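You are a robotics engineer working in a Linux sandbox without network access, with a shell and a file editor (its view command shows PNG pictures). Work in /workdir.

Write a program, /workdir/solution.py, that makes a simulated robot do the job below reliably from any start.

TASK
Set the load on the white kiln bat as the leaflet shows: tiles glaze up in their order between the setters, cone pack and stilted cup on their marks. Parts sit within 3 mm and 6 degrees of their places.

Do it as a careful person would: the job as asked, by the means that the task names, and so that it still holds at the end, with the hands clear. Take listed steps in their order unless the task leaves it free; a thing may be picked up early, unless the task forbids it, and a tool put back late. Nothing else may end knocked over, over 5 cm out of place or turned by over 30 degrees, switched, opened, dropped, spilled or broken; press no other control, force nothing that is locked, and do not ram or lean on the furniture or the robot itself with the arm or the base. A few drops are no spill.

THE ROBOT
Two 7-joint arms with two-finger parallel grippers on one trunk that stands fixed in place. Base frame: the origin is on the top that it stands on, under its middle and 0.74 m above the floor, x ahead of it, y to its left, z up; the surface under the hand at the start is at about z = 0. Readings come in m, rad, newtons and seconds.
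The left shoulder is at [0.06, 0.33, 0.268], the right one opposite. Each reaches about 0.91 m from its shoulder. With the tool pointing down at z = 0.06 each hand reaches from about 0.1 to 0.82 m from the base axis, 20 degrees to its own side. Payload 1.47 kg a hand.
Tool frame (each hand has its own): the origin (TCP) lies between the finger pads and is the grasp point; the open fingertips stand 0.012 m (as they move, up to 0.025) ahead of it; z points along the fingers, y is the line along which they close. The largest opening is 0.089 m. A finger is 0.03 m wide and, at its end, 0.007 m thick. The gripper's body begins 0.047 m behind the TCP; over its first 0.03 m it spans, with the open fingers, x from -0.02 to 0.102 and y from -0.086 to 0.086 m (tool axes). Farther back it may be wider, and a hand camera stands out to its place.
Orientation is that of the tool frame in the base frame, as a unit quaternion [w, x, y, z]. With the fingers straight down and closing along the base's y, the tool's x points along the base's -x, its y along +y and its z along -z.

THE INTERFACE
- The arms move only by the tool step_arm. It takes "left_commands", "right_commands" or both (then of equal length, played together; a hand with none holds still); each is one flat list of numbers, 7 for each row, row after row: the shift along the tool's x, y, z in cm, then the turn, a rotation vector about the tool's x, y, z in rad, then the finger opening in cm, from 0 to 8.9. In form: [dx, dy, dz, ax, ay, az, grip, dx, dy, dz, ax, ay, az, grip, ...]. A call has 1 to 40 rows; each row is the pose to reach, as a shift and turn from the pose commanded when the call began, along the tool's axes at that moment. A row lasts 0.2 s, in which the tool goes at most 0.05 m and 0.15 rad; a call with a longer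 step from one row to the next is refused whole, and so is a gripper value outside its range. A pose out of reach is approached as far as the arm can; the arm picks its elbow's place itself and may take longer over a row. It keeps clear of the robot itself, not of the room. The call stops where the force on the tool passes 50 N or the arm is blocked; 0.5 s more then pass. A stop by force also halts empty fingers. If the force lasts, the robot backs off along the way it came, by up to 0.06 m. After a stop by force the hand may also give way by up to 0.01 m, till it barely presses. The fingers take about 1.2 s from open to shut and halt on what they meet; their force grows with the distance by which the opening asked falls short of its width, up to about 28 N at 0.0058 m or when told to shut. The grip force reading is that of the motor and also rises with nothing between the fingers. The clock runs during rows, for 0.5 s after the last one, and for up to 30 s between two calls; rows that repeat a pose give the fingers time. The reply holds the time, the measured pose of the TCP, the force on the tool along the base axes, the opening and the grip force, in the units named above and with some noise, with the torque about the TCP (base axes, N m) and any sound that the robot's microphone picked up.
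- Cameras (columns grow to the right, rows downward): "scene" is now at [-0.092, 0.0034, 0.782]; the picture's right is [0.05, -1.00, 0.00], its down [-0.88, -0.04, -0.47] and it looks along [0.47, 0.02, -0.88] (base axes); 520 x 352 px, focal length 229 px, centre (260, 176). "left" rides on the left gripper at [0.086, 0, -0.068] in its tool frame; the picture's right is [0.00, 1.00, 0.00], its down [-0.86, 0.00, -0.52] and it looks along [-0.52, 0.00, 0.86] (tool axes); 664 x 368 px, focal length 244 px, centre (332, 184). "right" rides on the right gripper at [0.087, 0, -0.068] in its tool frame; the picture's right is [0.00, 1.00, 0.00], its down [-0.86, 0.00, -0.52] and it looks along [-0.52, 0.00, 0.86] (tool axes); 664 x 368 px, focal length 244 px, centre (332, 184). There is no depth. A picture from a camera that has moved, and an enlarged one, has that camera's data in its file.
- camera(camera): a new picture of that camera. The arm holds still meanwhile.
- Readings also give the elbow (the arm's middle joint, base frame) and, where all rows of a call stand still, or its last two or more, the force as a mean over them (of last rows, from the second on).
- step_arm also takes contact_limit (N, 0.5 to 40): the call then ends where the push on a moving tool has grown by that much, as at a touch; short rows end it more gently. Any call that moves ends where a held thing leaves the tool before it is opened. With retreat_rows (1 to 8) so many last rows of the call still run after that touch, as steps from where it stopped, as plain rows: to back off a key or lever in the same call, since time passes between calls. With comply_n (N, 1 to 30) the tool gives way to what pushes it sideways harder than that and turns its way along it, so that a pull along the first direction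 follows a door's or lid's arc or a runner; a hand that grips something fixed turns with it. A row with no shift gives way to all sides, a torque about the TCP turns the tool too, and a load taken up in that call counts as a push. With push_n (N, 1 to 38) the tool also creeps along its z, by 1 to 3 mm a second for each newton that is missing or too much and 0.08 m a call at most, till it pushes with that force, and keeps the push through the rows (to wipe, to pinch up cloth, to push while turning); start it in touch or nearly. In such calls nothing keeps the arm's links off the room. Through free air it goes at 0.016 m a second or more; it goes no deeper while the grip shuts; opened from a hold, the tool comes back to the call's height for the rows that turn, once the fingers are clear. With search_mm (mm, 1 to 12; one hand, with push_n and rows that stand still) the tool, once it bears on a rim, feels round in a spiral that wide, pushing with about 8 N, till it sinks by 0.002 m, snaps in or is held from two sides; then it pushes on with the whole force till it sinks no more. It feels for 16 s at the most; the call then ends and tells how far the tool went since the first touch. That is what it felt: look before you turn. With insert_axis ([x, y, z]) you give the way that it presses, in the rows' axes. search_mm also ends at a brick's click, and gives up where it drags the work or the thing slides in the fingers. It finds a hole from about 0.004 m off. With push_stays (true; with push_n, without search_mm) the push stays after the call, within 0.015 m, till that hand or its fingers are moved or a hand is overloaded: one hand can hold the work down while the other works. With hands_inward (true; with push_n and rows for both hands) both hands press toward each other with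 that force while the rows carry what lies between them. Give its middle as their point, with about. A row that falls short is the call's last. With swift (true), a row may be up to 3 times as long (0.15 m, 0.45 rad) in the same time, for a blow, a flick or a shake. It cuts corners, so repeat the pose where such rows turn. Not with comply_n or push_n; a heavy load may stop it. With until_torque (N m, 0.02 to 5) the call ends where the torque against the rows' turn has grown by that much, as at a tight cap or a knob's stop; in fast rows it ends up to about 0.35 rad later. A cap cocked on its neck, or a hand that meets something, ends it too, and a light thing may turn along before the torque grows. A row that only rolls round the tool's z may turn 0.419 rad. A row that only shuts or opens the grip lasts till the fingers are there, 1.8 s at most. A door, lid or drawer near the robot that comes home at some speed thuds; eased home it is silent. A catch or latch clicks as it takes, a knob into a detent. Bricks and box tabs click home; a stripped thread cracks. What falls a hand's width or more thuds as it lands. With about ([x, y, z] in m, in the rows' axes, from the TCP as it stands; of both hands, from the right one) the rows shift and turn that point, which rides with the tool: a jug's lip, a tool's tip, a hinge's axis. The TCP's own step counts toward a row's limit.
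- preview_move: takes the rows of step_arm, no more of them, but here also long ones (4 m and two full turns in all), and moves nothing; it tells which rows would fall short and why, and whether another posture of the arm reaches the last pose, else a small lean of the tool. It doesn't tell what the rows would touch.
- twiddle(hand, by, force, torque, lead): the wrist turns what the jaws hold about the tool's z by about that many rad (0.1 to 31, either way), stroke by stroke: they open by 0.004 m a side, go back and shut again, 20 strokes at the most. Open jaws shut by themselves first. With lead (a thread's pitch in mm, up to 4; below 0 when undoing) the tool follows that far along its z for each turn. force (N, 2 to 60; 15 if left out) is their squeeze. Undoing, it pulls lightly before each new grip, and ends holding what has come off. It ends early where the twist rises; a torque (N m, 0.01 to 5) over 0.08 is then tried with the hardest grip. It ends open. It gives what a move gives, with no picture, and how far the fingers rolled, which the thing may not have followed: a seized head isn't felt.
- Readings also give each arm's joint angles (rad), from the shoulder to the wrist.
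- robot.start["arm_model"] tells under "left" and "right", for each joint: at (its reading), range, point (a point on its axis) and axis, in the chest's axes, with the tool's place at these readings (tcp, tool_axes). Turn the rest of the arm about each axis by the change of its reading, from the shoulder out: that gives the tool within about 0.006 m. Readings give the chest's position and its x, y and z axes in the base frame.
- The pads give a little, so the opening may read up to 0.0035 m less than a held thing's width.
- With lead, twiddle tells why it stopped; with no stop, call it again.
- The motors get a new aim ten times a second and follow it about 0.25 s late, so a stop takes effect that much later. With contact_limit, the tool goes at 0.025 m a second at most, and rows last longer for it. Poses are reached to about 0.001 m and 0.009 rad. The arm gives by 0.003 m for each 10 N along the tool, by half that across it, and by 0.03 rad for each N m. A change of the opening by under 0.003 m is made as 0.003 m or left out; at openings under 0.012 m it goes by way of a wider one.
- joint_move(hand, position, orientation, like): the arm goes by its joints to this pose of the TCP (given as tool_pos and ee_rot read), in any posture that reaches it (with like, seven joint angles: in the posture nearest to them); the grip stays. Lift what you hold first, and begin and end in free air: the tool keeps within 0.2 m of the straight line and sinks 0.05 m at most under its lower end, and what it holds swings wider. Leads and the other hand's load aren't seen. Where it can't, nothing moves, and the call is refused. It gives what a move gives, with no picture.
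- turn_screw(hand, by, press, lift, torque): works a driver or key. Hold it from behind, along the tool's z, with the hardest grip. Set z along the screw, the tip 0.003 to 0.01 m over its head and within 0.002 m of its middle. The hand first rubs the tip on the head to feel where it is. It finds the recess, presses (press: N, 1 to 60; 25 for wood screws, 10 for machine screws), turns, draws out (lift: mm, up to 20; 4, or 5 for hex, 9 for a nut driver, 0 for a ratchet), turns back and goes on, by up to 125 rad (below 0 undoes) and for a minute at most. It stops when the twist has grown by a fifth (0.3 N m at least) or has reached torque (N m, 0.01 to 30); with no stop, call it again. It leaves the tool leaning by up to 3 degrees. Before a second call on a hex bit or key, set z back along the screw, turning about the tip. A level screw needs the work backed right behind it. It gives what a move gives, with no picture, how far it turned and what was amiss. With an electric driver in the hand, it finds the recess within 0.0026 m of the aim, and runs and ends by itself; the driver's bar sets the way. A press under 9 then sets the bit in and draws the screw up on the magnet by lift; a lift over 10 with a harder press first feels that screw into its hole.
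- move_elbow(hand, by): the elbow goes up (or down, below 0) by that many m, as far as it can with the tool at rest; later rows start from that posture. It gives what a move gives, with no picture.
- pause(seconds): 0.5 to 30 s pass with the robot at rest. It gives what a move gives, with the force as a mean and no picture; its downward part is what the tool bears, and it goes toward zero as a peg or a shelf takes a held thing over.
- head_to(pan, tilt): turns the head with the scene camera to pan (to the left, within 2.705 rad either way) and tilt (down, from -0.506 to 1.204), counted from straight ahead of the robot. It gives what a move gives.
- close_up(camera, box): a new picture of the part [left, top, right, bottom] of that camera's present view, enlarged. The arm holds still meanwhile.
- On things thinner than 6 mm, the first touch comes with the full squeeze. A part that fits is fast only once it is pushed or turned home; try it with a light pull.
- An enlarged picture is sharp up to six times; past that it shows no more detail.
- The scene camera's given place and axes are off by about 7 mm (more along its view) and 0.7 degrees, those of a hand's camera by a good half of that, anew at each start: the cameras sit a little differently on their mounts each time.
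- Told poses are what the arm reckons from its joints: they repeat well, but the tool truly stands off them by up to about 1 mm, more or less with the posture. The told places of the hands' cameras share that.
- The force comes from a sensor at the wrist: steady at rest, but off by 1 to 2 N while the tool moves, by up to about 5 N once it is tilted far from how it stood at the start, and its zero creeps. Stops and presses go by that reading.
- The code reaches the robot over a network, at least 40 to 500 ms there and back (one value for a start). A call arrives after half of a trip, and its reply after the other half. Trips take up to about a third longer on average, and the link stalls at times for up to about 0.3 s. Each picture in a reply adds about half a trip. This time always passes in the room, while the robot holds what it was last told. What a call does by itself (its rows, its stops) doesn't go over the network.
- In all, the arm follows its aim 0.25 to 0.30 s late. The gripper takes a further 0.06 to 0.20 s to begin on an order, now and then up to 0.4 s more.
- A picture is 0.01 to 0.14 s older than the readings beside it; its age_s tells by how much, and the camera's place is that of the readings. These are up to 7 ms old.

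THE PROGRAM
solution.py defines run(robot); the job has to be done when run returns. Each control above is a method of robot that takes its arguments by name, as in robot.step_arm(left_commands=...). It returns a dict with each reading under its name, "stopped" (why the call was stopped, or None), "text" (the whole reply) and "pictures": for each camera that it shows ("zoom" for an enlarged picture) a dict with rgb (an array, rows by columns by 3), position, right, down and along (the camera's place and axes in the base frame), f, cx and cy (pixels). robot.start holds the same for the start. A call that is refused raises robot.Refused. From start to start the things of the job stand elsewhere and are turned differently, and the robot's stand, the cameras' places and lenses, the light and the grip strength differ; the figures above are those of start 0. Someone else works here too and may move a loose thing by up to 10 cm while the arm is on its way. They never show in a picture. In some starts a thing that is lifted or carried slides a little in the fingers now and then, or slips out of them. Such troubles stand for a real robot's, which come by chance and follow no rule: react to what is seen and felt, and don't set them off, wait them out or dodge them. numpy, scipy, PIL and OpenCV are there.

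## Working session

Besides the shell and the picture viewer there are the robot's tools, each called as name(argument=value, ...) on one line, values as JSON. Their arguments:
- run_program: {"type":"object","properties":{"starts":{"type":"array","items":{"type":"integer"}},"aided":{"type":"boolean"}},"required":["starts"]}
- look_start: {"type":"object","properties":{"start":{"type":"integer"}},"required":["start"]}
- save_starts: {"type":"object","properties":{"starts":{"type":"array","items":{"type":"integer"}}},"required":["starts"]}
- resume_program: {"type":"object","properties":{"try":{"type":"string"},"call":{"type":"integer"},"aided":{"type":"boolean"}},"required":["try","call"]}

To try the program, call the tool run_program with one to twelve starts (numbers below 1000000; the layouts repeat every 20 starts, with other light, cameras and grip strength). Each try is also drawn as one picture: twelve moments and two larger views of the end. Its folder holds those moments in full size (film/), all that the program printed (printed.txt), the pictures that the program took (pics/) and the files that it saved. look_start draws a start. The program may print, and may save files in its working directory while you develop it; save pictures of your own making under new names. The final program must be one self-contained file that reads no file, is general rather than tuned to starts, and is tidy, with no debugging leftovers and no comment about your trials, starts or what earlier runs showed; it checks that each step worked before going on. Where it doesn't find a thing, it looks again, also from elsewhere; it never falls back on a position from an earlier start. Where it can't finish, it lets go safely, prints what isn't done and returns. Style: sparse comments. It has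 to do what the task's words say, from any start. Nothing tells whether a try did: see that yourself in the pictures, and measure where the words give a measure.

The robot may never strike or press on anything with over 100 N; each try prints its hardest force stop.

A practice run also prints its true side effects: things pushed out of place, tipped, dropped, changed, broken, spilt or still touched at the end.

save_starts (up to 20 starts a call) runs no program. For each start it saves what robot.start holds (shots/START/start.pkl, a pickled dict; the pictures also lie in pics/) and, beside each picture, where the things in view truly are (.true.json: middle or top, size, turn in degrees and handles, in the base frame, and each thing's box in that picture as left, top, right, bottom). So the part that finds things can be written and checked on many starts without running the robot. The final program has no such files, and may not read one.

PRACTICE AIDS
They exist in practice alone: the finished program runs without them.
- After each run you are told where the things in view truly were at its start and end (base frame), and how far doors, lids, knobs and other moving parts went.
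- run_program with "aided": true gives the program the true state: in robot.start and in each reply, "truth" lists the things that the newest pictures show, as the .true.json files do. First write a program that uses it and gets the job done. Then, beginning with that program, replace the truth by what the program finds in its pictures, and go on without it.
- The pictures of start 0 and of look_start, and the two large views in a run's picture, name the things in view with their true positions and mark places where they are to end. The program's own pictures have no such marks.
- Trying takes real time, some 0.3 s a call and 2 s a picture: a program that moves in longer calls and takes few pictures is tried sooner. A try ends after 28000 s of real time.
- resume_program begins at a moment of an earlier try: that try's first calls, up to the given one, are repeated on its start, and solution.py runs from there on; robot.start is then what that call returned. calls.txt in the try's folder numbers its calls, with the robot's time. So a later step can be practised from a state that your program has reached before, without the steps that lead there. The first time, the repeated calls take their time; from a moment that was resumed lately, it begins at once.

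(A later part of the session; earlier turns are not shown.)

View /workdir/runs/024_start217/film.png

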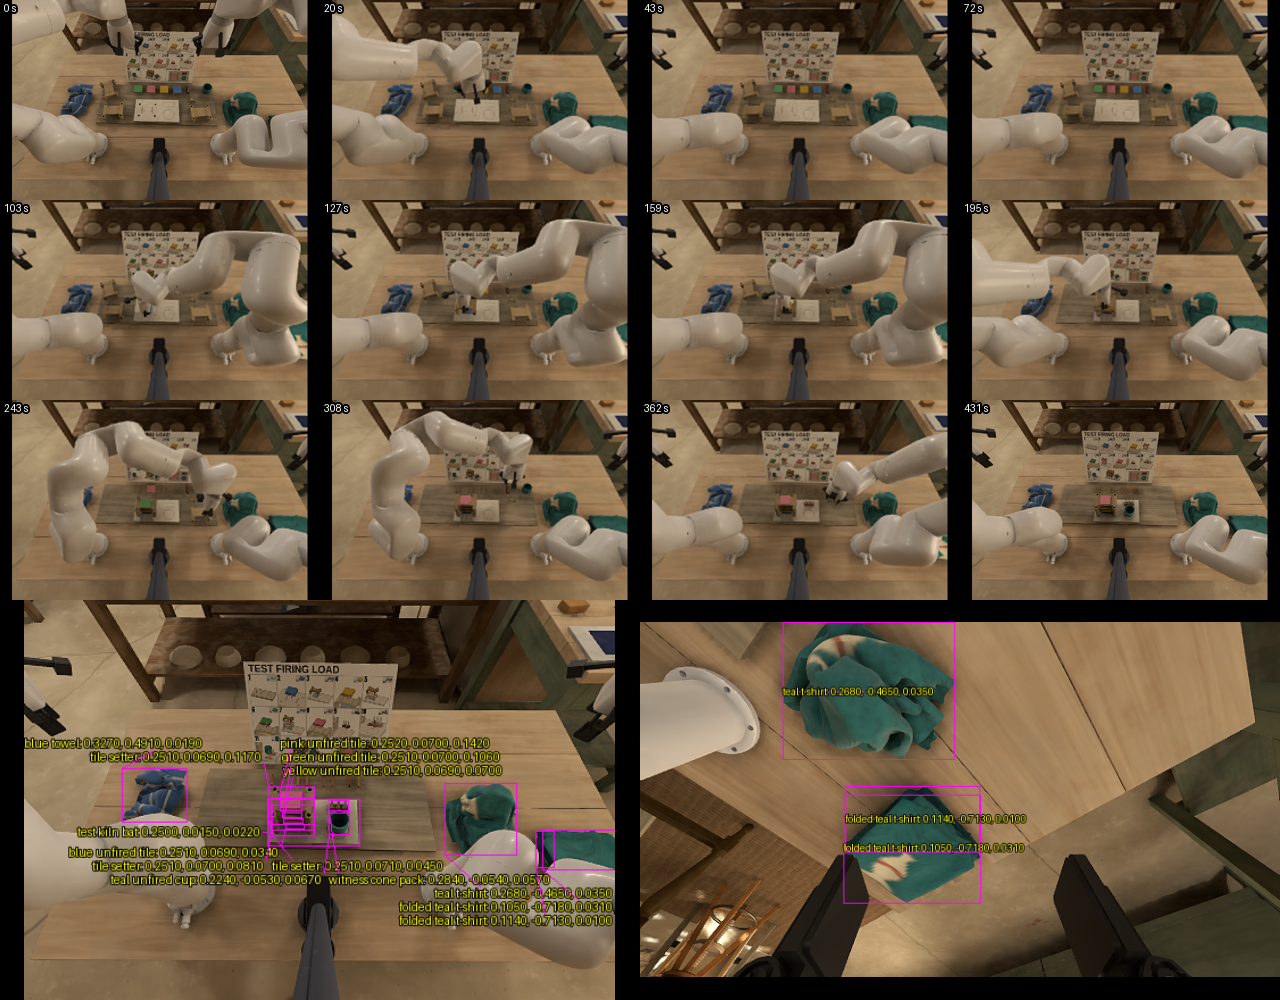

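run_program(starts=[218,200,201,202,203,204,205,206,207,208,209,210])

```text
start 218: the program ran to its end; ended at 466 s after 253 calls; force stops 0; side effects: none; picture: runs/025_start218/film.png
truly, at the start (base frame, m): test kiln bat middle [0.233, 0.12, 0.022], turned -88.0 degrees; blue unfired tile middle [0.377, 0.005, 0.026], turned -88.0 degrees; tile setter middle [0.208, 0.359, 0.035], turned -84.0 degrees; yellow unfired tile middle [0.374, 0.085, 0.026], turned -88.0 degrees; tile setter middle [0.338, 0.414, 0.035], turned 27.0 degrees; green unfired tile middle [0.368, 0.245, 0.026], turned -88.0 degrees; tile setter middle [0.225, -0.121, 0.035], turned -83.0 degrees; pink unfired tile middle [0.371, 0.165, 0.026], turned -88.0 degrees; witness cone pack middle [0.39, -0.08, 0.041], turned -88.0 degrees; three point stilt middle [0.321, -0.082, 0.02], turned -88.0 degrees; teal unfired cup middle [0.382, -0.166, 0.036], turned -82.0 degrees; kiln load leaflet middle [0.576, 0.212, 0.133], turned -88.0 degrees; kiln load ware board middle [0.285, 0.122, 0.01], turned -88.0 degrees; blue towel middle [0.327, 0.591, 0.019], its own corners [[0.384, 0.673, 0.001], [0.434, 0.526, 0.002], [0.338, 0.516, 0.029], [0.213, 0.631, 0.001]], 25% lying open
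truly, at the end (base frame, m): test kiln bat middle [0.233, 0.12, 0.022], turned -88.0 degrees; blue unfired tile middle [0.23, 0.174, 0.034], turned -88.0 degrees; tile setter middle [0.23, 0.174, 0.045], turned 92.0 degrees; yellow unfired tile middle [0.231, 0.175, 0.07], turned -88.0 degrees; tile setter middle [0.231, 0.174, 0.081], turned -88.0 degrees; green unfired tile middle [0.23, 0.175, 0.106], turned -88.0 degrees; tile setter middle [0.231, 0.174, 0.117], turned -88.0 degrees; pink unfired tile middle [0.23, 0.174, 0.142], turned -88.0 degrees; witness cone pack middle [0.271, 0.052, 0.057], turned -88.0 degrees; three point stilt middle [0.215, 0.05, 0.036], turned -88.0 degrees; teal unfired cup middle [0.211, 0.05, 0.067], turned -80.0 degrees; blue towel middle [0.327, 0.591, 0.019], its own corners [[0.384, 0.673, 0.001], [0.434, 0.526, 0.002], [0.338, 0.516, 0.029], [0.213, 0.631, 0.001]], 25% lying open; teal t-shirt middle [0.268, -0.365, 0.035], its own corners (two of the hem, then the upper outer ends) [[0.188, -0.359, 0.002], [0.267, -0.339, 0.001], [0.286, -0.463, 0.001], [0.208, -0.292, 0.003]], the middle of its top edge [0.361, -0.417, 0.002], 18% lying open; folded teal t-shirt middle [0.105, -0.618, 0.031], turned -89.0 degrees; folded teal t-shirt middle [0.113, -0.613, 0.01], turned -91.0 degrees
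The load is set.
calls 253 sim 466s real 240s

start 200: the program ran to its end; ended at 374 s after 208 calls; force stops 0; side effects: none; picture: runs/025_start200/film.png
truly, at the start (base frame, m): test kiln bat middle [0.257, 0.033, 0.022], turned -92.0 degrees; blue unfired tile middle [0.393, -0.091, 0.026], turned -92.0 degrees; tile setter middle [0.248, 0.274, 0.035], turned -88.0 degrees; yellow unfired tile middle [0.395, -0.011, 0.026], turned -92.0 degrees; tile setter middle [0.389, 0.292, 0.035], turned -177.0 degrees; green unfired tile middle [0.4, 0.149, 0.026], turned -92.0 degrees; tile setter middle [0.234, -0.206, 0.035], turned -87.0 degrees; pink unfired tile middle [0.398, 0.069, 0.026], turned -92.0 degrees; witness cone pack middle [0.401, -0.176, 0.041], turned -92.0 degrees; three point stilt middle [0.332, -0.174, 0.02], turned -92.0 degrees; teal unfired cup middle [0.375, -0.26, 0.036], turned -92.0 degrees; kiln load leaflet middle [0.581, 0.011, 0.133], turned -89.0 degrees; kiln load ware board middle [0.309, 0.032, 0.01], turned -92.0 degrees; teal t-shirt middle [0.268, -0.465, 0.035], its own corners (two of the hem, then the upper outer ends) [[0.188, -0.459, 0.002], [0.267, -0.439, 0.001], [0.286, -0.563, 0.001], [0.208, -0.392, 0.003]], the middle of its top edge [0.361, -0.517, 0.002], 18% lying open; blue towel middle [0.327, 0.491, 0.019], its own corners [[0.384, 0.573, 0.001], [0.434, 0.426, 0.002], [0.338, 0.416, 0.029], [0.213, 0.531, 0.001]], 25% lying open
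truly, at the end (base frame, m): test kiln bat middle [0.257, 0.033, 0.022], turned -92.0 degrees; blue unfired tile middle [0.259, 0.088, 0.034], turned -92.0 degrees; tile setter middle [0.258, 0.088, 0.045], turned -92.0 degrees; yellow unfired tile middle [0.259, 0.089, 0.07], turned -91.0 degrees; tile setter middle [0.258, 0.087, 0.081], turned 88.0 degrees; green unfired tile middle [0.259, 0.088, 0.106], turned -92.0 degrees; tile setter middle [0.259, 0.087, 0.117], turned -92.0 degrees; pink unfired tile middle [0.258, 0.088, 0.142], turned -92.0 degrees; witness cone pack middle [0.291, -0.036, 0.057], turned -91.0 degrees; three point stilt middle [0.235, -0.034, 0.036], turned -92.0 degrees; teal unfired cup middle [0.231, -0.035, 0.067], turned -95.0 degrees; blue towel middle [0.327, 0.491, 0.019], its own corners [[0.384, 0.573, 0.001], [0.434, 0.426, 0.002], [0.338, 0.416, 0.029], [0.213, 0.531, 0.001]], 25% lying open; teal t-shirt middle [0.268, -0.465, 0.035], its own corners (two of the hem, then the upper outer ends) [[0.188, -0.459, 0.002], [0.267, -0.439, 0.001], [0.286, -0.563, 0.001], [0.208, -0.392, 0.003]], the middle of its top edge [0.361, -0.517, 0.002], 18% lying open; folded teal t-shirt middle [0.105, -0.718, 0.031], turned -89.0 degrees; folded teal t-shirt middle [0.113, -0.713, 0.01], turned -91.0 degrees
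The load is set.
calls 208 sim 374s real 205s

start 201: the program ran to its end; ended at 393 s after 205 calls; force stops 0; side effects: none; picture: runs/025_start201/film.png
truly, at the start (base frame, m): test kiln bat middle [0.249, 0.021, 0.022], turned -84.0 degrees; blue unfired tile middle [0.401, -0.083, 0.026], turned -84.0 degrees; tile setter middle [0.208, 0.258, 0.035], turned -80.0 degrees; yellow unfired tile middle [0.393, -0.004, 0.026], turned -84.0 degrees; tile setter middle [0.336, 0.282, 0.035], turned -90.0 degrees; green unfired tile middle [0.376, 0.155, 0.026], turned -84.0 degrees; tile setter middle [0.259, -0.219, 0.035], turned -79.0 degrees; pink unfired tile middle [0.384, 0.076, 0.026], turned -84.0 degrees; witness cone pack middle [0.421, -0.167, 0.041], turned -84.0 degrees; three point stilt middle [0.352, -0.174, 0.02], turned -84.0 degrees; teal unfired cup middle [0.407, -0.254, 0.036], turned -84.0 degrees; kiln load leaflet middle [0.59, 0.046, 0.133], turned -91.0 degrees; kiln load ware board middle [0.301, 0.027, 0.01], turned -84.0 degrees; teal t-shirt middle [0.268, -0.465, 0.035], its own corners (two of the hem, then the upper outer ends) [[0.188, -0.459, 0.002], [0.267, -0.439, 0.001], [0.286, -0.563, 0.001], [0.208, -0.391, 0.003]], the middle of its top edge [0.361, -0.517, 0.002], 18% lying open
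truly, at the end (base frame, m): test kiln bat middle [0.249, 0.021, 0.022], turned -84.0 degrees; blue unfired tile middle [0.244, 0.076, 0.034], turned -83.0 degrees; tile setter middle [0.244, 0.076, 0.045], turned -84.0 degrees; yellow unfired tile middle [0.244, 0.075, 0.07], turned -84.0 degrees; tile setter middle [0.244, 0.076, 0.081], turned -84.0 degrees; green unfired tile middle [0.243, 0.075, 0.106], turned -84.0 degrees; tile setter middle [0.244, 0.075, 0.117], turned -84.0 degrees; pink unfired tile middle [0.244, 0.076, 0.142], turned -84.0 degrees; witness cone pack middle [0.293, -0.043, 0.057], turned -84.0 degrees; three point stilt middle [0.238, -0.049, 0.036], turned -84.0 degrees; teal unfired cup middle [0.234, -0.049, 0.067], turned -92.0 degrees; blue towel middle [0.327, 0.491, 0.019], its own corners [[0.384, 0.573, 0.001], [0.434, 0.426, 0.002], [0.338, 0.416, 0.029], [0.213, 0.531, 0.001]], 25% lying open; teal t-shirt middle [0.268, -0.465, 0.035], its own corners (two of the hem, then the upper outer ends) [[0.188, -0.459, 0.002], [0.267, -0.439, 0.001], [0.286, -0.563, 0.001], [0.208, -0.391, 0.003]], the middle of its top edge [0.361, -0.517, 0.002], 18% lying open; folded teal t-shirt middle [0.105, -0.718, 0.031], turned -89.0 degrees; folded teal t-shirt middle [0.114, -0.713, 0.01], turned -91.0 degrees
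The load is set.
calls 205 sim 393s real 211s

start 202: the program ran to its end; ended at 407 s after 210 calls; force stops 0; side effects: none; picture: runs/025_start202/film.png
truly, at the start (base frame, m): test kiln bat middle [0.312, 0.121, 0.022], turned -90.0 degrees; blue unfired tile middle [0.452, 0.002, 0.026], turned -90.0 degrees; tile setter middle [0.294, 0.361, 0.035], turned -86.0 degrees; yellow unfired tile middle [0.452, 0.082, 0.026], turned -90.0 degrees; tile setter middle [0.424, 0.372, 0.035], turned -96.0 degrees; green unfired tile middle [0.451, 0.242, 0.026], turned -90.0 degrees; tile setter middle [0.297, -0.119, 0.035], turned -85.0 degrees; pink unfired tile middle [0.451, 0.162, 0.026], turned -90.0 degrees; witness cone pack middle [0.463, -0.083, 0.041], turned -90.0 degrees; three point stilt middle [0.396, -0.085, 0.02], turned 60.0 degrees; teal unfired cup middle [0.437, -0.186, 0.036], turned 8.0 degrees; kiln load leaflet middle [0.637, 0.158, 0.133], turned -92.0 degrees; kiln load ware board middle [0.364, 0.121, 0.01], turned -90.0 degrees; blue towel middle [0.377, 0.591, 0.019], its own corners [[0.434, 0.673, 0.001], [0.484, 0.526, 0.002], [0.388, 0.516, 0.029], [0.263, 0.631, 0.001]], 25% lying open
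truly, at the end (base frame, m): test kiln bat middle [0.312, 0.121, 0.022], turned -90.0 degrees; blue unfired tile middle [0.312, 0.176, 0.034], turned -90.0 degrees; tile setter middle [0.312, 0.176, 0.045], turned -90.0 degrees; yellow unfired tile middle [0.311, 0.176, 0.07], turned -90.0 degrees; tile setter middle [0.312, 0.176, 0.081], turned -89.0 degrees; green unfired tile middle [0.311, 0.176, 0.106], turned -90.0 degrees; tile setter middle [0.312, 0.175, 0.117], turned -90.0 degrees; pink unfired tile middle [0.312, 0.176, 0.142], turned -89.0 degrees; witness cone pack middle [0.348, 0.052, 0.057], turned -90.0 degrees; teal unfired cup middle [0.288, 0.052, 0.067], turned 8.0 degrees; blue towel middle [0.377, 0.591, 0.019], its own corners [[0.434, 0.673, 0.001], [0.484, 0.526, 0.002], [0.388, 0.516, 0.029], [0.263, 0.631, 0.001]], 25% lying open; folded teal t-shirt middle [0.155, -0.618, 0.031], turned -89.0 degrees; teal t-shirt middle [0.318, -0.365, 0.035], its own corners (two of the hem, then the upper outer ends) [[0.238, -0.359, 0.002], [0.317, -0.339, 0.001], [0.336, -0.463, 0.001], [0.258, -0.291, 0.003]], the middle of its top edge [0.411, -0.417, 0.002], 18% lying open; folded teal t-shirt middle [0.164, -0.613, 0.01], turned -91.0 degrees
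The load is set.
calls 210 sim 406s real 211s

start 203: the program ran to its end; ended at 457 s after 213 calls; force stops 0; side effects: none; picture: runs/025_start203/film.png
truly, at the start (base frame, m): test kiln bat middle [0.301, 0.021, 0.022], turned -91.0 degrees; blue unfired tile middle [0.439, -0.101, 0.026], turned -91.0 degrees; tile setter middle [0.289, 0.261, 0.035], turned -87.0 degrees; yellow unfired tile middle [0.441, -0.021, 0.026], turned -91.0 degrees; tile setter middle [0.429, 0.31, 0.035], turned 24.0 degrees; green unfired tile middle [0.443, 0.139, 0.026], turned -91.0 degrees; tile setter middle [0.282, -0.218, 0.035], turned -86.0 degrees; pink unfired tile middle [0.442, 0.059, 0.026], turned -91.0 degrees; witness cone pack middle [0.443, -0.171, 0.041], turned -78.0 degrees; three point stilt middle [0.379, -0.185, 0.02], turned -91.0 degrees; teal unfired cup middle [0.424, -0.271, 0.036], turned -91.0 degrees; kiln load leaflet middle [0.625, 0.018, 0.133], turned -92.0 degrees; kiln load ware board middle [0.353, 0.02, 0.01], turned -91.0 degrees; teal t-shirt middle [0.318, -0.465, 0.035], its own corners (two of the hem, then the upper outer ends) [[0.238, -0.459, 0.002], [0.317, -0.439, 0.001], [0.336, -0.563, 0.001], [0.258, -0.391, 0.003]], the middle of its top edge [0.411, -0.517, 0.002], 18% lying open
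truly, at the end (base frame, m): test kiln bat middle [0.301, 0.021, 0.022], turned -91.0 degrees; blue unfired tile middle [0.301, 0.075, 0.034], turned -91.0 degrees; tile setter middle [0.302, 0.076, 0.045], turned -91.0 degrees; yellow unfired tile middle [0.302, 0.076, 0.07], turned -91.0 degrees; tile setter middle [0.302, 0.076, 0.081], turned -91.0 degrees; green unfired tile middle [0.302, 0.077, 0.106], turned -91.0 degrees; tile setter middle [0.302, 0.076, 0.117], turned -91.0 degrees; pink unfired tile middle [0.302, 0.076, 0.142], turned -91.0 degrees; witness cone pack middle [0.336, -0.048, 0.057], turned -91.0 degrees; three point stilt middle [0.28, -0.047, 0.036], turned -90.0 degrees; teal unfired cup middle [0.275, -0.047, 0.067], turned -77.0 degrees; teal t-shirt middle [0.318, -0.465, 0.035], its own corners (two of the hem, then the upper outer ends) [[0.238, -0.459, 0.002], [0.317, -0.439, 0.001], [0.336, -0.563, 0.001], [0.258, -0.391, 0.003]], the middle of its top edge [0.411, -0.517, 0.002], 18% lying open; blue towel middle [0.377, 0.491, 0.019], its own corners [[0.434, 0.573, 0.001], [0.484, 0.426, 0.002], [0.388, 0.416, 0.029], [0.263, 0.531, 0.001]], 25% lying open; folded teal t-shirt middle [0.155, -0.718, 0.031], turned -89.0 degrees; folded teal t-shirt middle [0.164, -0.713, 0.01], turned -91.0 degrees
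The load is set.
calls 213 sim 456s real 228s

start 204: the program ran to its end; ended at 403 s after 216 calls; force stops 0; side effects: none; picture: runs/025_start204/film.png
truly, at the start (base frame, m): test kiln bat middle [0.298, -0.025, 0.022], turned -90.0 degrees; blue unfired tile middle [0.438, -0.145, 0.026], turned -90.0 degrees; tile setter middle [0.282, 0.215, 0.035], turned -86.0 degrees; yellow unfired tile middle [0.438, -0.065, 0.026], turned -90.0 degrees; tile setter middle [0.412, 0.225, 0.035], turned -96.0 degrees; green unfired tile middle [0.438, 0.095, 0.026], turned -90.0 degrees; tile setter middle [0.269, -0.258, 0.035], turned -27.0 degrees; pink unfired tile middle [0.438, 0.015, 0.026], turned -90.0 degrees; witness cone pack middle [0.466, -0.222, 0.041], turned -173.0 degrees; three point stilt middle [0.379, -0.23, 0.02], turned -90.0 degrees; teal unfired cup middle [0.425, -0.315, 0.036], turned -90.0 degrees; kiln load ware board middle [0.35, -0.025, 0.01], turned -90.0 degrees; kiln load leaflet middle [0.627, -0.096, 0.133], turned -86.0 degrees; teal t-shirt middle [0.318, -0.515, 0.035], its own corners (two of the hem, then the upper outer ends) [[0.238, -0.509, 0.002], [0.317, -0.489, 0.001], [0.336, -0.613, 0.001], [0.258, -0.441, 0.003]], the middle of its top edge [0.411, -0.567, 0.002], 18% lying open
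truly, at the end (base frame, m): test kiln bat middle [0.298, -0.025, 0.022], turned -90.0 degrees; blue unfired tile middle [0.298, 0.03, 0.034], turned -90.0 degrees; tile setter middle [0.298, 0.03, 0.045], turned -90.0 degrees; yellow unfired tile middle [0.298, 0.03, 0.07], turned -90.0 degrees; tile setter middle [0.298, 0.03, 0.081], turned -90.0 degrees; green unfired tile middle [0.298, 0.03, 0.106], turned -90.0 degrees; tile setter middle [0.298, 0.03, 0.117], turned -90.0 degrees; pink unfired tile middle [0.298, 0.031, 0.142], turned -90.0 degrees; witness cone pack middle [0.335, -0.094, 0.057], turned -90.0 degrees; three point stilt middle [0.278, -0.093, 0.036], turned -90.0 degrees; teal unfired cup middle [0.274, -0.093, 0.067], turned -76.0 degrees; teal t-shirt middle [0.318, -0.515, 0.035], its own corners (two of the hem, then the upper outer ends) [[0.238, -0.509, 0.002], [0.317, -0.489, 0.001], [0.336, -0.613, 0.001], [0.258, -0.441, 0.003]], the middle of its top edge [0.411, -0.567, 0.002], 18% lying open; blue towel middle [0.377, 0.441, 0.019], its own corners [[0.434, 0.523, 0.001], [0.484, 0.376, 0.002], [0.388, 0.366, 0.029], [0.263, 0.481, 0.001]], 25% lying open; folded teal t-shirt middle [0.155, -0.768, 0.031], turned -89.0 degrees; folded teal t-shirt middle [0.164, -0.763, 0.01], turned -91.0 degrees
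The load is set.
calls 216 sim 403s real 216s

start 205: the program ran to its end; ended at 466 s after 265 calls; force stops 0; side effects: none; picture: runs/025_start205/film.png
truly, at the start (base frame, m): test kiln bat middle [0.307, 0.13, 0.022], turned -92.0 degrees; blue unfired tile middle [0.442, 0.005, 0.026], turned -92.0 degrees; tile setter middle [0.301, 0.371, 0.035], turned -88.0 degrees; yellow unfired tile middle [0.446, 0.085, 0.026], turned -92.0 degrees; tile setter middle [0.452, 0.418, 0.035], turned -15.0 degrees; green unfired tile middle [0.452, 0.245, 0.026], turned -92.0 degrees; tile setter middle [0.282, -0.109, 0.035], turned -87.0 degrees; pink unfired tile middle [0.449, 0.165, 0.026], turned -92.0 degrees; witness cone pack middle [0.449, -0.08, 0.041], turned -92.0 degrees; three point stilt middle [0.38, -0.078, 0.02], turned -92.0 degrees; teal unfired cup middle [0.423, -0.164, 0.036], turned -92.0 degrees; kiln load ware board middle [0.359, 0.128, 0.01], turned -92.0 degrees; kiln load leaflet middle [0.627, 0.089, 0.133], turned -89.0 degrees; blue towel middle [0.377, 0.591, 0.019], its own corners [[0.434, 0.673, 0.001], [0.484, 0.526, 0.002], [0.388, 0.516, 0.029], [0.263, 0.631, 0.001]], 25% lying open; teal t-shirt middle [0.318, -0.365, 0.035], its own corners (two of the hem, then the upper outer ends) [[0.238, -0.359, 0.002], [0.317, -0.339, 0.001], [0.336, -0.463, 0.001], [0.258, -0.291, 0.003]], the middle of its top edge [0.411, -0.417, 0.002], 18% lying open
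truly, at the end (base frame, m): test kiln bat middle [0.307, 0.13, 0.022], turned -92.0 degrees; blue unfired tile middle [0.309, 0.185, 0.034], turned -92.0 degrees; tile setter middle [0.31, 0.185, 0.045], turned -92.0 degrees; yellow unfired tile middle [0.309, 0.186, 0.07], turned -92.0 degrees; tile setter middle [0.31, 0.185, 0.081], turned -92.0 degrees; green unfired tile middle [0.309, 0.186, 0.106], turned -92.0 degrees; tile setter middle [0.309, 0.185, 0.117], turned -92.0 degrees; pink unfired tile middle [0.309, 0.186, 0.142], turned -92.0 degrees; witness cone pack middle [0.34, 0.061, 0.057], turned -92.0 degrees; three point stilt middle [0.285, 0.063, 0.036], turned -92.0 degrees; teal unfired cup middle [0.28, 0.063, 0.067], turned -97.0 degrees; blue towel middle [0.377, 0.591, 0.019], its own corners [[0.434, 0.673, 0.001], [0.484, 0.526, 0.002], [0.388, 0.516, 0.029], [0.263, 0.631, 0.001]], 25% lying open; folded teal t-shirt middle [0.155, -0.618, 0.031], turned -89.0 degrees; teal t-shirt middle [0.318, -0.365, 0.035], its own corners (two of the hem, then the upper outer ends) [[0.238, -0.359, 0.002], [0.317, -0.339, 0.001], [0.336, -0.463, 0.001], [0.258, -0.291, 0.003]], the middle of its top edge [0.411, -0.417, 0.002], 18% lying open; folded teal t-shirt middle [0.164, -0.613, 0.01], turned -91.0 degrees
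At the setter: the setter is not where it was.
At the setter: the setter slipped out of the fingers.
The load is set.
calls 265 sim 466s real 248s

start 206: the program ran to its end; ended at 367 s after 208 calls; force stops 0; side effects: none; picture: runs/025_start206/film.png
truly, at the start (base frame, m): test kiln bat middle [0.298, 0.025, 0.022], turned -90.0 degrees; blue unfired tile middle [0.438, -0.095, 0.026], turned -90.0 degrees; tile setter middle [0.267, 0.262, 0.035], turned -72.0 degrees; yellow unfired tile middle [0.438, -0.015, 0.026], turned -90.0 degrees; tile setter middle [0.415, 0.248, 0.035], turned -23.0 degrees; green unfired tile middle [0.438, 0.145, 0.026], turned -90.0 degrees; tile setter middle [0.282, -0.215, 0.035], turned -85.0 degrees; pink unfired tile middle [0.438, 0.065, 0.026], turned -90.0 degrees; witness cone pack middle [0.448, -0.18, 0.041], turned -90.0 degrees; three point stilt middle [0.379, -0.18, 0.02], turned -90.0 degrees; teal unfired cup middle [0.425, -0.265, 0.036], turned -90.0 degrees; kiln load ware board middle [0.35, 0.025, 0.01], turned -90.0 degrees; kiln load leaflet middle [0.617, 0.026, 0.133], turned -87.0 degrees; teal t-shirt middle [0.318, -0.465, 0.035], its own corners (two of the hem, then the upper outer ends) [[0.238, -0.459, 0.002], [0.317, -0.439, 0.001], [0.336, -0.563, 0.001], [0.258, -0.391, 0.003]], the middle of its top edge [0.411, -0.517, 0.002], 18% lying open
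truly, at the end (base frame, m): test kiln bat middle [0.298, 0.025, 0.022], turned -90.0 degrees; blue unfired tile middle [0.298, 0.079, 0.034], turned -90.0 degrees; tile setter middle [0.298, 0.08, 0.045], turned -90.0 degrees; yellow unfired tile middle [0.298, 0.08, 0.07], turned -90.0 degrees; tile setter middle [0.299, 0.08, 0.081], turned -91.0 degrees; green unfired tile middle [0.298, 0.08, 0.106], turned -91.0 degrees; tile setter middle [0.299, 0.079, 0.117], turned -91.0 degrees; pink unfired tile middle [0.298, 0.08, 0.142], turned -90.0 degrees; witness cone pack middle [0.334, -0.043, 0.057], turned -90.0 degrees; three point stilt middle [0.278, -0.043, 0.036], turned -90.0 degrees; teal unfired cup middle [0.275, -0.043, 0.067], turned -92.0 degrees; teal t-shirt middle [0.318, -0.465, 0.035], its own corners (two of the hem, then the upper outer ends) [[0.238, -0.459, 0.002], [0.317, -0.439, 0.001], [0.336, -0.563, 0.001], [0.258, -0.391, 0.003]], the middle of its top edge [0.411, -0.517, 0.002], 18% lying open; blue towel middle [0.377, 0.491, 0.019], its own corners [[0.434, 0.573, 0.001], [0.484, 0.426, 0.002], [0.388, 0.416, 0.029], [0.263, 0.531, 0.001]], 25% lying open; folded teal t-shirt middle [0.155, -0.718, 0.031], turned -89.0 degrees; folded teal t-shirt middle [0.164, -0.713, 0.01], turned -91.0 degrees
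The load is set.
calls 208 sim 367s real 203s

start 207: the program ran to its end; ended at 403 s after 215 calls; force stops 0; side effects: none; picture: runs/025_start207/film.png
truly, at the start (base frame, m): test kiln bat middle [0.234, 0.031, 0.022], turned -89.0 degrees; blue unfired tile middle [0.377, -0.085, 0.026], turned -89.0 degrees; tile setter middle [0.198, 0.282, 0.035], turned 82.0 degrees; yellow unfired tile middle [0.375, -0.005, 0.026], turned -89.0 degrees; tile setter middle [0.342, 0.284, 0.035], turned -95.0 degrees; green unfired tile middle [0.371, 0.155, 0.026], turned -89.0 degrees; tile setter middle [0.224, -0.209, 0.035], turned -84.0 degrees; pink unfired tile middle [0.373, 0.075, 0.026], turned -89.0 degrees; witness cone pack middle [0.389, -0.17, 0.041], turned -89.0 degrees; three point stilt middle [0.321, -0.172, 0.02], turned -89.0 degrees; teal unfired cup middle [0.369, -0.255, 0.036], turned -89.0 degrees; kiln load leaflet middle [0.569, -0.022, 0.133], turned -91.0 degrees; kiln load ware board middle [0.286, 0.033, 0.01], turned -89.0 degrees; blue towel middle [0.327, 0.491, 0.019], its own corners [[0.384, 0.573, 0.001], [0.434, 0.426, 0.002], [0.338, 0.416, 0.029], [0.213, 0.531, 0.001]], 25% lying open; teal t-shirt middle [0.268, -0.465, 0.035], its own corners (two of the hem, then the upper outer ends) [[0.188, -0.459, 0.002], [0.267, -0.439, 0.001], [0.286, -0.563, 0.001], [0.208, -0.391, 0.003]], the middle of its top edge [0.361, -0.517, 0.002], 18% lying open
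truly, at the end (base frame, m): test kiln bat middle [0.234, 0.031, 0.022], turned -89.0 degrees; blue unfired tile middle [0.233, 0.087, 0.034], turned -88.0 degrees; tile setter middle [0.234, 0.085, 0.045], turned 91.0 degrees; yellow unfired tile middle [0.233, 0.086, 0.07], turned -89.0 degrees; tile setter middle [0.233, 0.086, 0.081], turned -88.0 degrees; green unfired tile middle [0.234, 0.086, 0.106], turned -89.0 degrees; tile setter middle [0.233, 0.086, 0.117], turned -88.0 degrees; pink unfired tile middle [0.233, 0.087, 0.142], turned -89.0 degrees; witness cone pack middle [0.273, -0.036, 0.057], turned -88.0 degrees; three point stilt middle [0.216, -0.038, 0.036], turned -89.0 degrees; teal unfired cup middle [0.213, -0.038, 0.067], turned -87.0 degrees; blue towel middle [0.327, 0.491, 0.019], its own corners [[0.384, 0.573, 0.001], [0.434, 0.426, 0.002], [0.338, 0.416, 0.029], [0.213, 0.531, 0.001]], 25% lying open; teal t-shirt middle [0.268, -0.465, 0.035], its own corners (two of the hem, then the upper outer ends) [[0.188, -0.459, 0.002], [0.267, -0.439, 0.001], [0.286, -0.563, 0.001], [0.208, -0.391, 0.003]], the middle of its top edge [0.361, -0.517, 0.002], 18% lying open; folded teal t-shirt middle [0.105, -0.718, 0.031], turned -89.0 degrees; folded teal t-shirt middle [0.114, -0.713, 0.01], turned -91.0 degrees
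The load is set.
calls 215 sim 403s real 219s

start 208: the program ran to its end; ended at 411 s after 214 calls; force stops 0; side effects: none; picture: runs/025_start208/film.png
truly, at the start (base frame, m): test kiln bat middle [0.299, 0.018, 0.022], turned -93.0 degrees; blue unfired tile middle [0.433, -0.108, 0.026], turned -93.0 degrees; tile setter middle [0.294, 0.259, 0.035], turned -89.0 degrees; yellow unfired tile middle [0.437, -0.028, 0.026], turned -93.0 degrees; tile setter middle [0.428, 0.297, 0.035], turned 13.0 degrees; green unfired tile middle [0.444, 0.132, 0.026], turned -93.0 degrees; tile setter middle [0.272, -0.221, 0.035], turned -88.0 degrees; pink unfired tile middle [0.44, 0.052, 0.026], turned -93.0 degrees; witness cone pack middle [0.439, -0.194, 0.041], turned -93.0 degrees; three point stilt middle [0.37, -0.19, 0.02], turned -93.0 degrees; teal unfired cup middle [0.401, -0.291, 0.036], turned 128.0 degrees; teal t-shirt middle [0.318, -0.465, 0.035], its own corners (two of the hem, then the upper outer ends) [[0.238, -0.459, 0.002], [0.317, -0.439, 0.001], [0.336, -0.563, 0.001], [0.258, -0.391, 0.003]], the middle of its top edge [0.411, -0.517, 0.002], 18% lying open; kiln load ware board middle [0.351, 0.016, 0.01], turned -93.0 degrees; kiln load leaflet middle [0.638, 0.015, 0.133], turned -90.0 degrees
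truly, at the end (base frame, m): test kiln bat middle [0.299, 0.018, 0.022], turned -93.0 degrees; blue unfired tile middle [0.301, 0.072, 0.034], turned -93.0 degrees; tile setter middle [0.302, 0.073, 0.045], turned -92.0 degrees; yellow unfired tile middle [0.302, 0.073, 0.07], turned -93.0 degrees; tile setter middle [0.301, 0.072, 0.081], turned -93.0 degrees; green unfired tile middle [0.302, 0.073, 0.106], turned -93.0 degrees; tile setter middle [0.302, 0.072, 0.117], turned -93.0 degrees; pink unfired tile middle [0.302, 0.073, 0.142], turned -93.0 degrees; witness cone pack middle [0.332, -0.052, 0.057], turned -93.0 degrees; three point stilt middle [0.276, -0.048, 0.036], turned -93.0 degrees; teal unfired cup middle [0.272, -0.049, 0.067], turned 140.0 degrees; teal t-shirt middle [0.318, -0.465, 0.035], its own corners (two of the hem, then the upper outer ends) [[0.238, -0.459, 0.002], [0.317, -0.439, 0.001], [0.336, -0.563, 0.001], [0.258, -0.391, 0.003]], the middle of its top edge [0.411, -0.517, 0.002], 18% lying open; blue towel middle [0.377, 0.491, 0.019], its own corners [[0.434, 0.573, 0.001], [0.484, 0.426, 0.002], [0.388, 0.416, 0.029], [0.263, 0.531, 0.001]], 25% lying open; folded teal t-shirt middle [0.155, -0.718, 0.031], turned -89.0 degrees; folded teal t-shirt middle [0.164, -0.713, 0.01], turned -91.0 degrees
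The load is set.
calls 214 sim 411s real 213s

start 209: the program ran to its end; ended at 394 s after 205 calls; force stops 0; side effects: none; picture: runs/025_start209/film.png
truly, at the start (base frame, m): test kiln bat middle [0.258, 0.032, 0.022], turned -88.0 degrees; blue unfired tile middle [0.403, -0.083, 0.026], turned -88.0 degrees; tile setter middle [0.224, 0.236, 0.035], turned 27.0 degrees; yellow unfired tile middle [0.4, -0.003, 0.026], turned -88.0 degrees; tile setter middle [0.363, 0.286, 0.035], turned -94.0 degrees; green unfired tile middle [0.394, 0.157, 0.026], turned -88.0 degrees; tile setter middle [0.251, -0.209, 0.035], turned -83.0 degrees; pink unfired tile middle [0.397, 0.077, 0.026], turned -88.0 degrees; witness cone pack middle [0.416, -0.168, 0.041], turned -88.0 degrees; three point stilt middle [0.347, -0.17, 0.02], turned -88.0 degrees; teal unfired cup middle [0.388, -0.264, 0.036], turned 152.0 degrees; kiln load leaflet middle [0.581, -0.04, 0.133], turned -93.0 degrees; kiln load ware board middle [0.31, 0.033, 0.01], turned -88.0 degrees; teal t-shirt middle [0.268, -0.465, 0.035], its own corners (two of the hem, then the upper outer ends) [[0.188, -0.459, 0.002], [0.267, -0.439, 0.001], [0.286, -0.563, 0.001], [0.208, -0.391, 0.003]], the middle of its top edge [0.361, -0.517, 0.002], 18% lying open
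truly, at the end (base frame, m): test kiln bat middle [0.258, 0.032, 0.022], turned -88.0 degrees; blue unfired tile middle [0.257, 0.087, 0.034], turned -88.0 degrees; tile setter middle [0.256, 0.087, 0.045], turned 92.0 degrees; yellow unfired tile middle [0.256, 0.086, 0.07], turned -87.0 degrees; tile setter middle [0.256, 0.086, 0.081], turned -88.0 degrees; green unfired tile middle [0.257, 0.087, 0.106], turned -88.0 degrees; tile setter middle [0.257, 0.086, 0.117], turned -88.0 degrees; pink unfired tile middle [0.257, 0.086, 0.142], turned -88.0 degrees; witness cone pack middle [0.297, -0.035, 0.057], turned -88.0 degrees; three point stilt middle [0.241, -0.037, 0.036], turned -88.0 degrees; teal unfired cup middle [0.237, -0.037, 0.067], turned 139.0 degrees; teal t-shirt middle [0.268, -0.465, 0.035], its own corners (two of the hem, then the upper outer ends) [[0.188, -0.459, 0.002], [0.267, -0.439, 0.001], [0.286, -0.563, 0.001], [0.208, -0.391, 0.003]], the middle of its top edge [0.361, -0.517, 0.002], 18% lying open; blue towel middle [0.327, 0.491, 0.019], its own corners [[0.384, 0.573, 0.001], [0.434, 0.426, 0.002], [0.338, 0.416, 0.029], [0.213, 0.531, 0.001]], 25% lying open; folded teal t-shirt middle [0.105, -0.718, 0.031], turned -89.0 degrees; folded teal t-shirt middle [0.114, -0.713, 0.01], turned -91.0 degrees
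The load is set.
calls 205 sim 394s real 209s

start 210: the program ran to its end; ended at 397 s after 205 calls; force stops 0; side effects: none; picture: runs/025_start210/film.png
truly, at the start (base frame, m): test kiln bat middle [0.29, -0.034, 0.022], turned -89.0 degrees; blue unfired tile middle [0.432, -0.151, 0.026], turned -89.0 degrees; tile setter middle [0.27, 0.206, 0.035], turned -85.0 degrees; yellow unfired tile middle [0.431, -0.071, 0.026], turned -89.0 degrees; tile setter middle [0.399, 0.218, 0.035], turned -95.0 degrees; green unfired tile middle [0.428, 0.089, 0.026], turned -89.0 degrees; tile setter middle [0.278, -0.274, 0.035], turned -84.0 degrees; pink unfired tile middle [0.429, 0.009, 0.026], turned -89.0 degrees; witness cone pack middle [0.444, -0.236, 0.041], turned -89.0 degrees; three point stilt middle [0.375, -0.237, 0.02], turned -89.0 degrees; teal unfired cup middle [0.422, -0.322, 0.036], turned -89.0 degrees; kiln load ware board middle [0.342, -0.033, 0.01], turned -89.0 degrees; kiln load leaflet middle [0.624, -0.08, 0.133], turned -85.0 degrees; teal t-shirt middle [0.318, -0.515, 0.035], its own corners (two of the hem, then the upper outer ends) [[0.238, -0.509, 0.002], [0.317, -0.489, 0.001], [0.336, -0.613, 0.001], [0.258, -0.441, 0.003]], the middle of its top edge [0.411, -0.567, 0.002], 18% lying open
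truly, at the end (base frame, m): test kiln bat middle [0.29, -0.034, 0.022], turned -89.0 degrees; blue unfired tile middle [0.289, 0.021, 0.034], turned -89.0 degrees; tile setter middle [0.289, 0.021, 0.045], turned -89.0 degrees; yellow unfired tile middle [0.29, 0.021, 0.07], turned -88.0 degrees; tile setter middle [0.289, 0.021, 0.081], turned -89.0 degrees; green unfired tile middle [0.29, 0.021, 0.106], turned -89.0 degrees; tile setter middle [0.289, 0.02, 0.117], turned -89.0 degrees; pink unfired tile middle [0.289, 0.021, 0.142], turned -89.0 degrees; witness cone pack middle [0.327, -0.102, 0.057], turned -89.0 degrees; three point stilt middle [0.271, -0.102, 0.036], turned -89.0 degrees; teal unfired cup middle [0.268, -0.103, 0.067], turned -87.0 degrees; teal t-shirt middle [0.318, -0.515, 0.035], its own corners (two of the hem, then the upper outer ends) [[0.238, -0.509, 0.002], [0.317, -0.489, 0.001], [0.336, -0.613, 0.001], [0.258, -0.441, 0.003]], the middle of its top edge [0.411, -0.567, 0.002], 18% lying open; blue towel middle [0.377, 0.441, 0.019], its own corners [[0.434, 0.523, 0.001], [0.484, 0.376, 0.002], [0.388, 0.366, 0.029], [0.263, 0.481, 0.001]], 25% lying open; folded teal t-shirt middle [0.155, -0.768, 0.031], turned -89.0 degrees; folded teal t-shirt middle [0.164, -0.763, 0.01], turned -91.0 degrees
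The load is set.
calls 205 sim 397s real 217s
```

```bash
cd /workdir && ls && ls dev && cat build.sh && wc -l dev/p[0-9]_*.py && cat dev/p1_geom.py
```

```text
__pycache__
build.sh
dev
dev_v2_backup
dev_v3_backup
lay.py
lay.txt
pics
runs
shots
solution.py
start0
brief.sh
bundle.py
col.py
dbg.py
drops.sh
kin.py
lib0.py
lib1.py
meas.py
meas2.py
mont.py
p1_geom.py
p2_parts.py
p3_vision.py
p4_arm.py
p5_job.py
rep.sh
sub.py
t1.py
t10.py
t11.py
t12.py
t13.py
t14.py
t15.py
t16.py
t17.py
t18.py
t19.py
t2.py
t20.py
t21.py
t22.py
t3.py
t4.py
t5.py
t6.py
t7.py
t8.py
t9.py
x_collect.py
x_drop.py
x_drop2.py
x_exp1.py
x_flip.py
x_log.py
#!/bin/bash
cd /workdir; if [ "$1" = final ]; then cat dev/p[0-9]_*.py > solution.py; else cat dev/p[0-9]_*.py dev/x_log.py > solution.py; fi; python3 -m py_compile solution.py && wc -l solution.py
  148 dev/p1_geom.py
  168 dev/p2_parts.py
  351 dev/p3_vision.py
  193 dev/p4_arm.py
  787 dev/p5_job.py
 1647 total
"""Sets a test firing load on the kiln bat, in the order of the leaflet."""
import functools
import itertools
import re
from collections import namedtuple

import cv2
import numpy as np
from scipy.optimize import least_squares
from scipy.spatial.transform import Rotation

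MM = 1e-3
DEG = np.pi / 180
inv = np.linalg.inv
norm = np.linalg.norm


# ---------------------------------------------------------------- geometry

def rot(v):
    return cv2.Rodrigues(np.array(v, float))[0]


def rotvec(R):
    return Rotation.from_matrix(R[:3, :3]).as_rotvec()


def frame(p=(0, 0, 0), R=None):
    T = np.eye(4)
    T[:3, 3] = p
    if R is not None:
        T[:3, :3] = R
    return T


def flat(x, y, z, yaw=0.0):
    return frame((x, y, z), rot((0, 0, yaw)))


def twist(v):
    return frame(v[:3], rot(v[3:]))


def untwist(T):
    return np.r_[T[:3, 3], rotvec(T)]


def lifted(T, dz):
    return frame((0, 0, dz)) @ T


def apply(T, points):
    return np.asarray(points) @ T[:3, :3].T + T[:3, 3]


def yaw_of(T):
    return np.arctan2(T[1, 0] - T[2, 2] * T[0, 1], T[0, 0] + T[2, 2] * T[1, 1])


def tilt_of(T):
    return np.arccos(np.clip(T[2, 2], -1, 1))


def levelled(T, z=None):
    return flat(T[0, 3], T[1, 3], T[2, 3] if z is None else z, yaw_of(T))


def wrap(a, period=2 * np.pi):
    return (a + period / 2) % period - period / 2


def apart(A, B):
    return norm(A[:2, 3] - B[:2, 3])


def alike(A, B, distance, angle):
    v = untwist(inv(A) @ B)
    return norm(v[:3]) < distance and norm(v[3:]) < angle


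def ring(r, z, x=0, y=0, n=32, phase=0.0):
    """Points of a level circle; given in mm, returned in m, as in the next two."""
    a = phase + np.arange(n) * 2 * np.pi / n
    return np.c_[x + r * np.cos(a), y + r * np.sin(a), np.full(n, z)] * MM


def grid(xs, ys, zs):
    return np.array(list(itertools.product(xs, ys, zs)), float) * MM


def slab(hx, hy, z0, z1, r, x=0):
    """Hull points of a box with rounded edges."""
    ball = np.array([d for d in itertools.product((0, 0.5, 1), repeat=3) if max(d) == 1])
    ball /= norm(ball, axis=1)[:, None]
    half = np.array([hx, hy, (z1 - z0) / 2]) - r
    corners = [np.array(s) * (half + r * ball) for s in itertools.product((-1, 1), repeat=3)]
    return (np.vstack(corners) + (x, 0, (z0 + z1) / 2)) * MM


def box(x0, x1, y0, y1, z0, z1, yaw=0.0):
    low, high = np.array([x0, y0, z0]) * MM, np.array([x1, y1, z1]) * MM
    return flat(0, 0, 0, yaw) @ frame((low + high) / 2), abs(high - low) / 2


def posed(T, boxes):
    return [(T @ B, half) for B, half in boxes]


def clearance(points, boxes):
    """Least distance from the points to the boxes, up to 12 mm, and below zero inside."""
    least, low, high = 12 * MM, points.min(0), points.max(0)
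    for B, half in boxes:
        if (np.maximum(low - B[:3, 3], B[:3, 3] - high) - abs(B[:3, :3]) @ half).max() < 12 * MM:
            q = abs((points - B[:3, 3]) @ B[:3, :3]) - half
            least = min(least, (norm(np.maximum(q, 0), axis=1) + np.minimum(q.max(1), 0)).min())
    return least


def rise_needed(points, boxes, margin):
    """How far the points have to go up to pass over the upright boxes."""
    rise = 0.0
    for B, half in boxes:
        over = (abs((points - B[:3, 3]) @ B[:3, :2]) < half[:2] + margin).all(1)
        if over.any():
            rise = max(rise, B[2, 3] + abs(B[2, :3]) @ half + margin - points[over, 2].min())
    return rise


def surface(boxes, step=6 * MM):
    clouds = []
    for B, half in boxes:
        axes = [np.linspace(-h, h, int(2 * h / step) + 2) for h in half]
        P = np.stack(np.meshgrid(*axes), -1).reshape(-1, 3)
        clouds.append(apply(B, P[(abs(P) > half - 1e-6).any(1)]))
    return np.vstack(clouds)


def hidden(eye, points, boxes):
    out = np.zeros(len(points), bool)
    for B, half in boxes:
        o = (eye - B[:3, 3]) @ B[:3, :3]
        d = (points - eye) @ B[:3, :3] + 1e-12
        a, b = (-half - o) / d, (half - o) / d
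        near, far = np.minimum(a, b).max(1), np.maximum(a, b).min(1)
        out |= (near < far) & (far > 0) & (near < 0.985)
    return out
```

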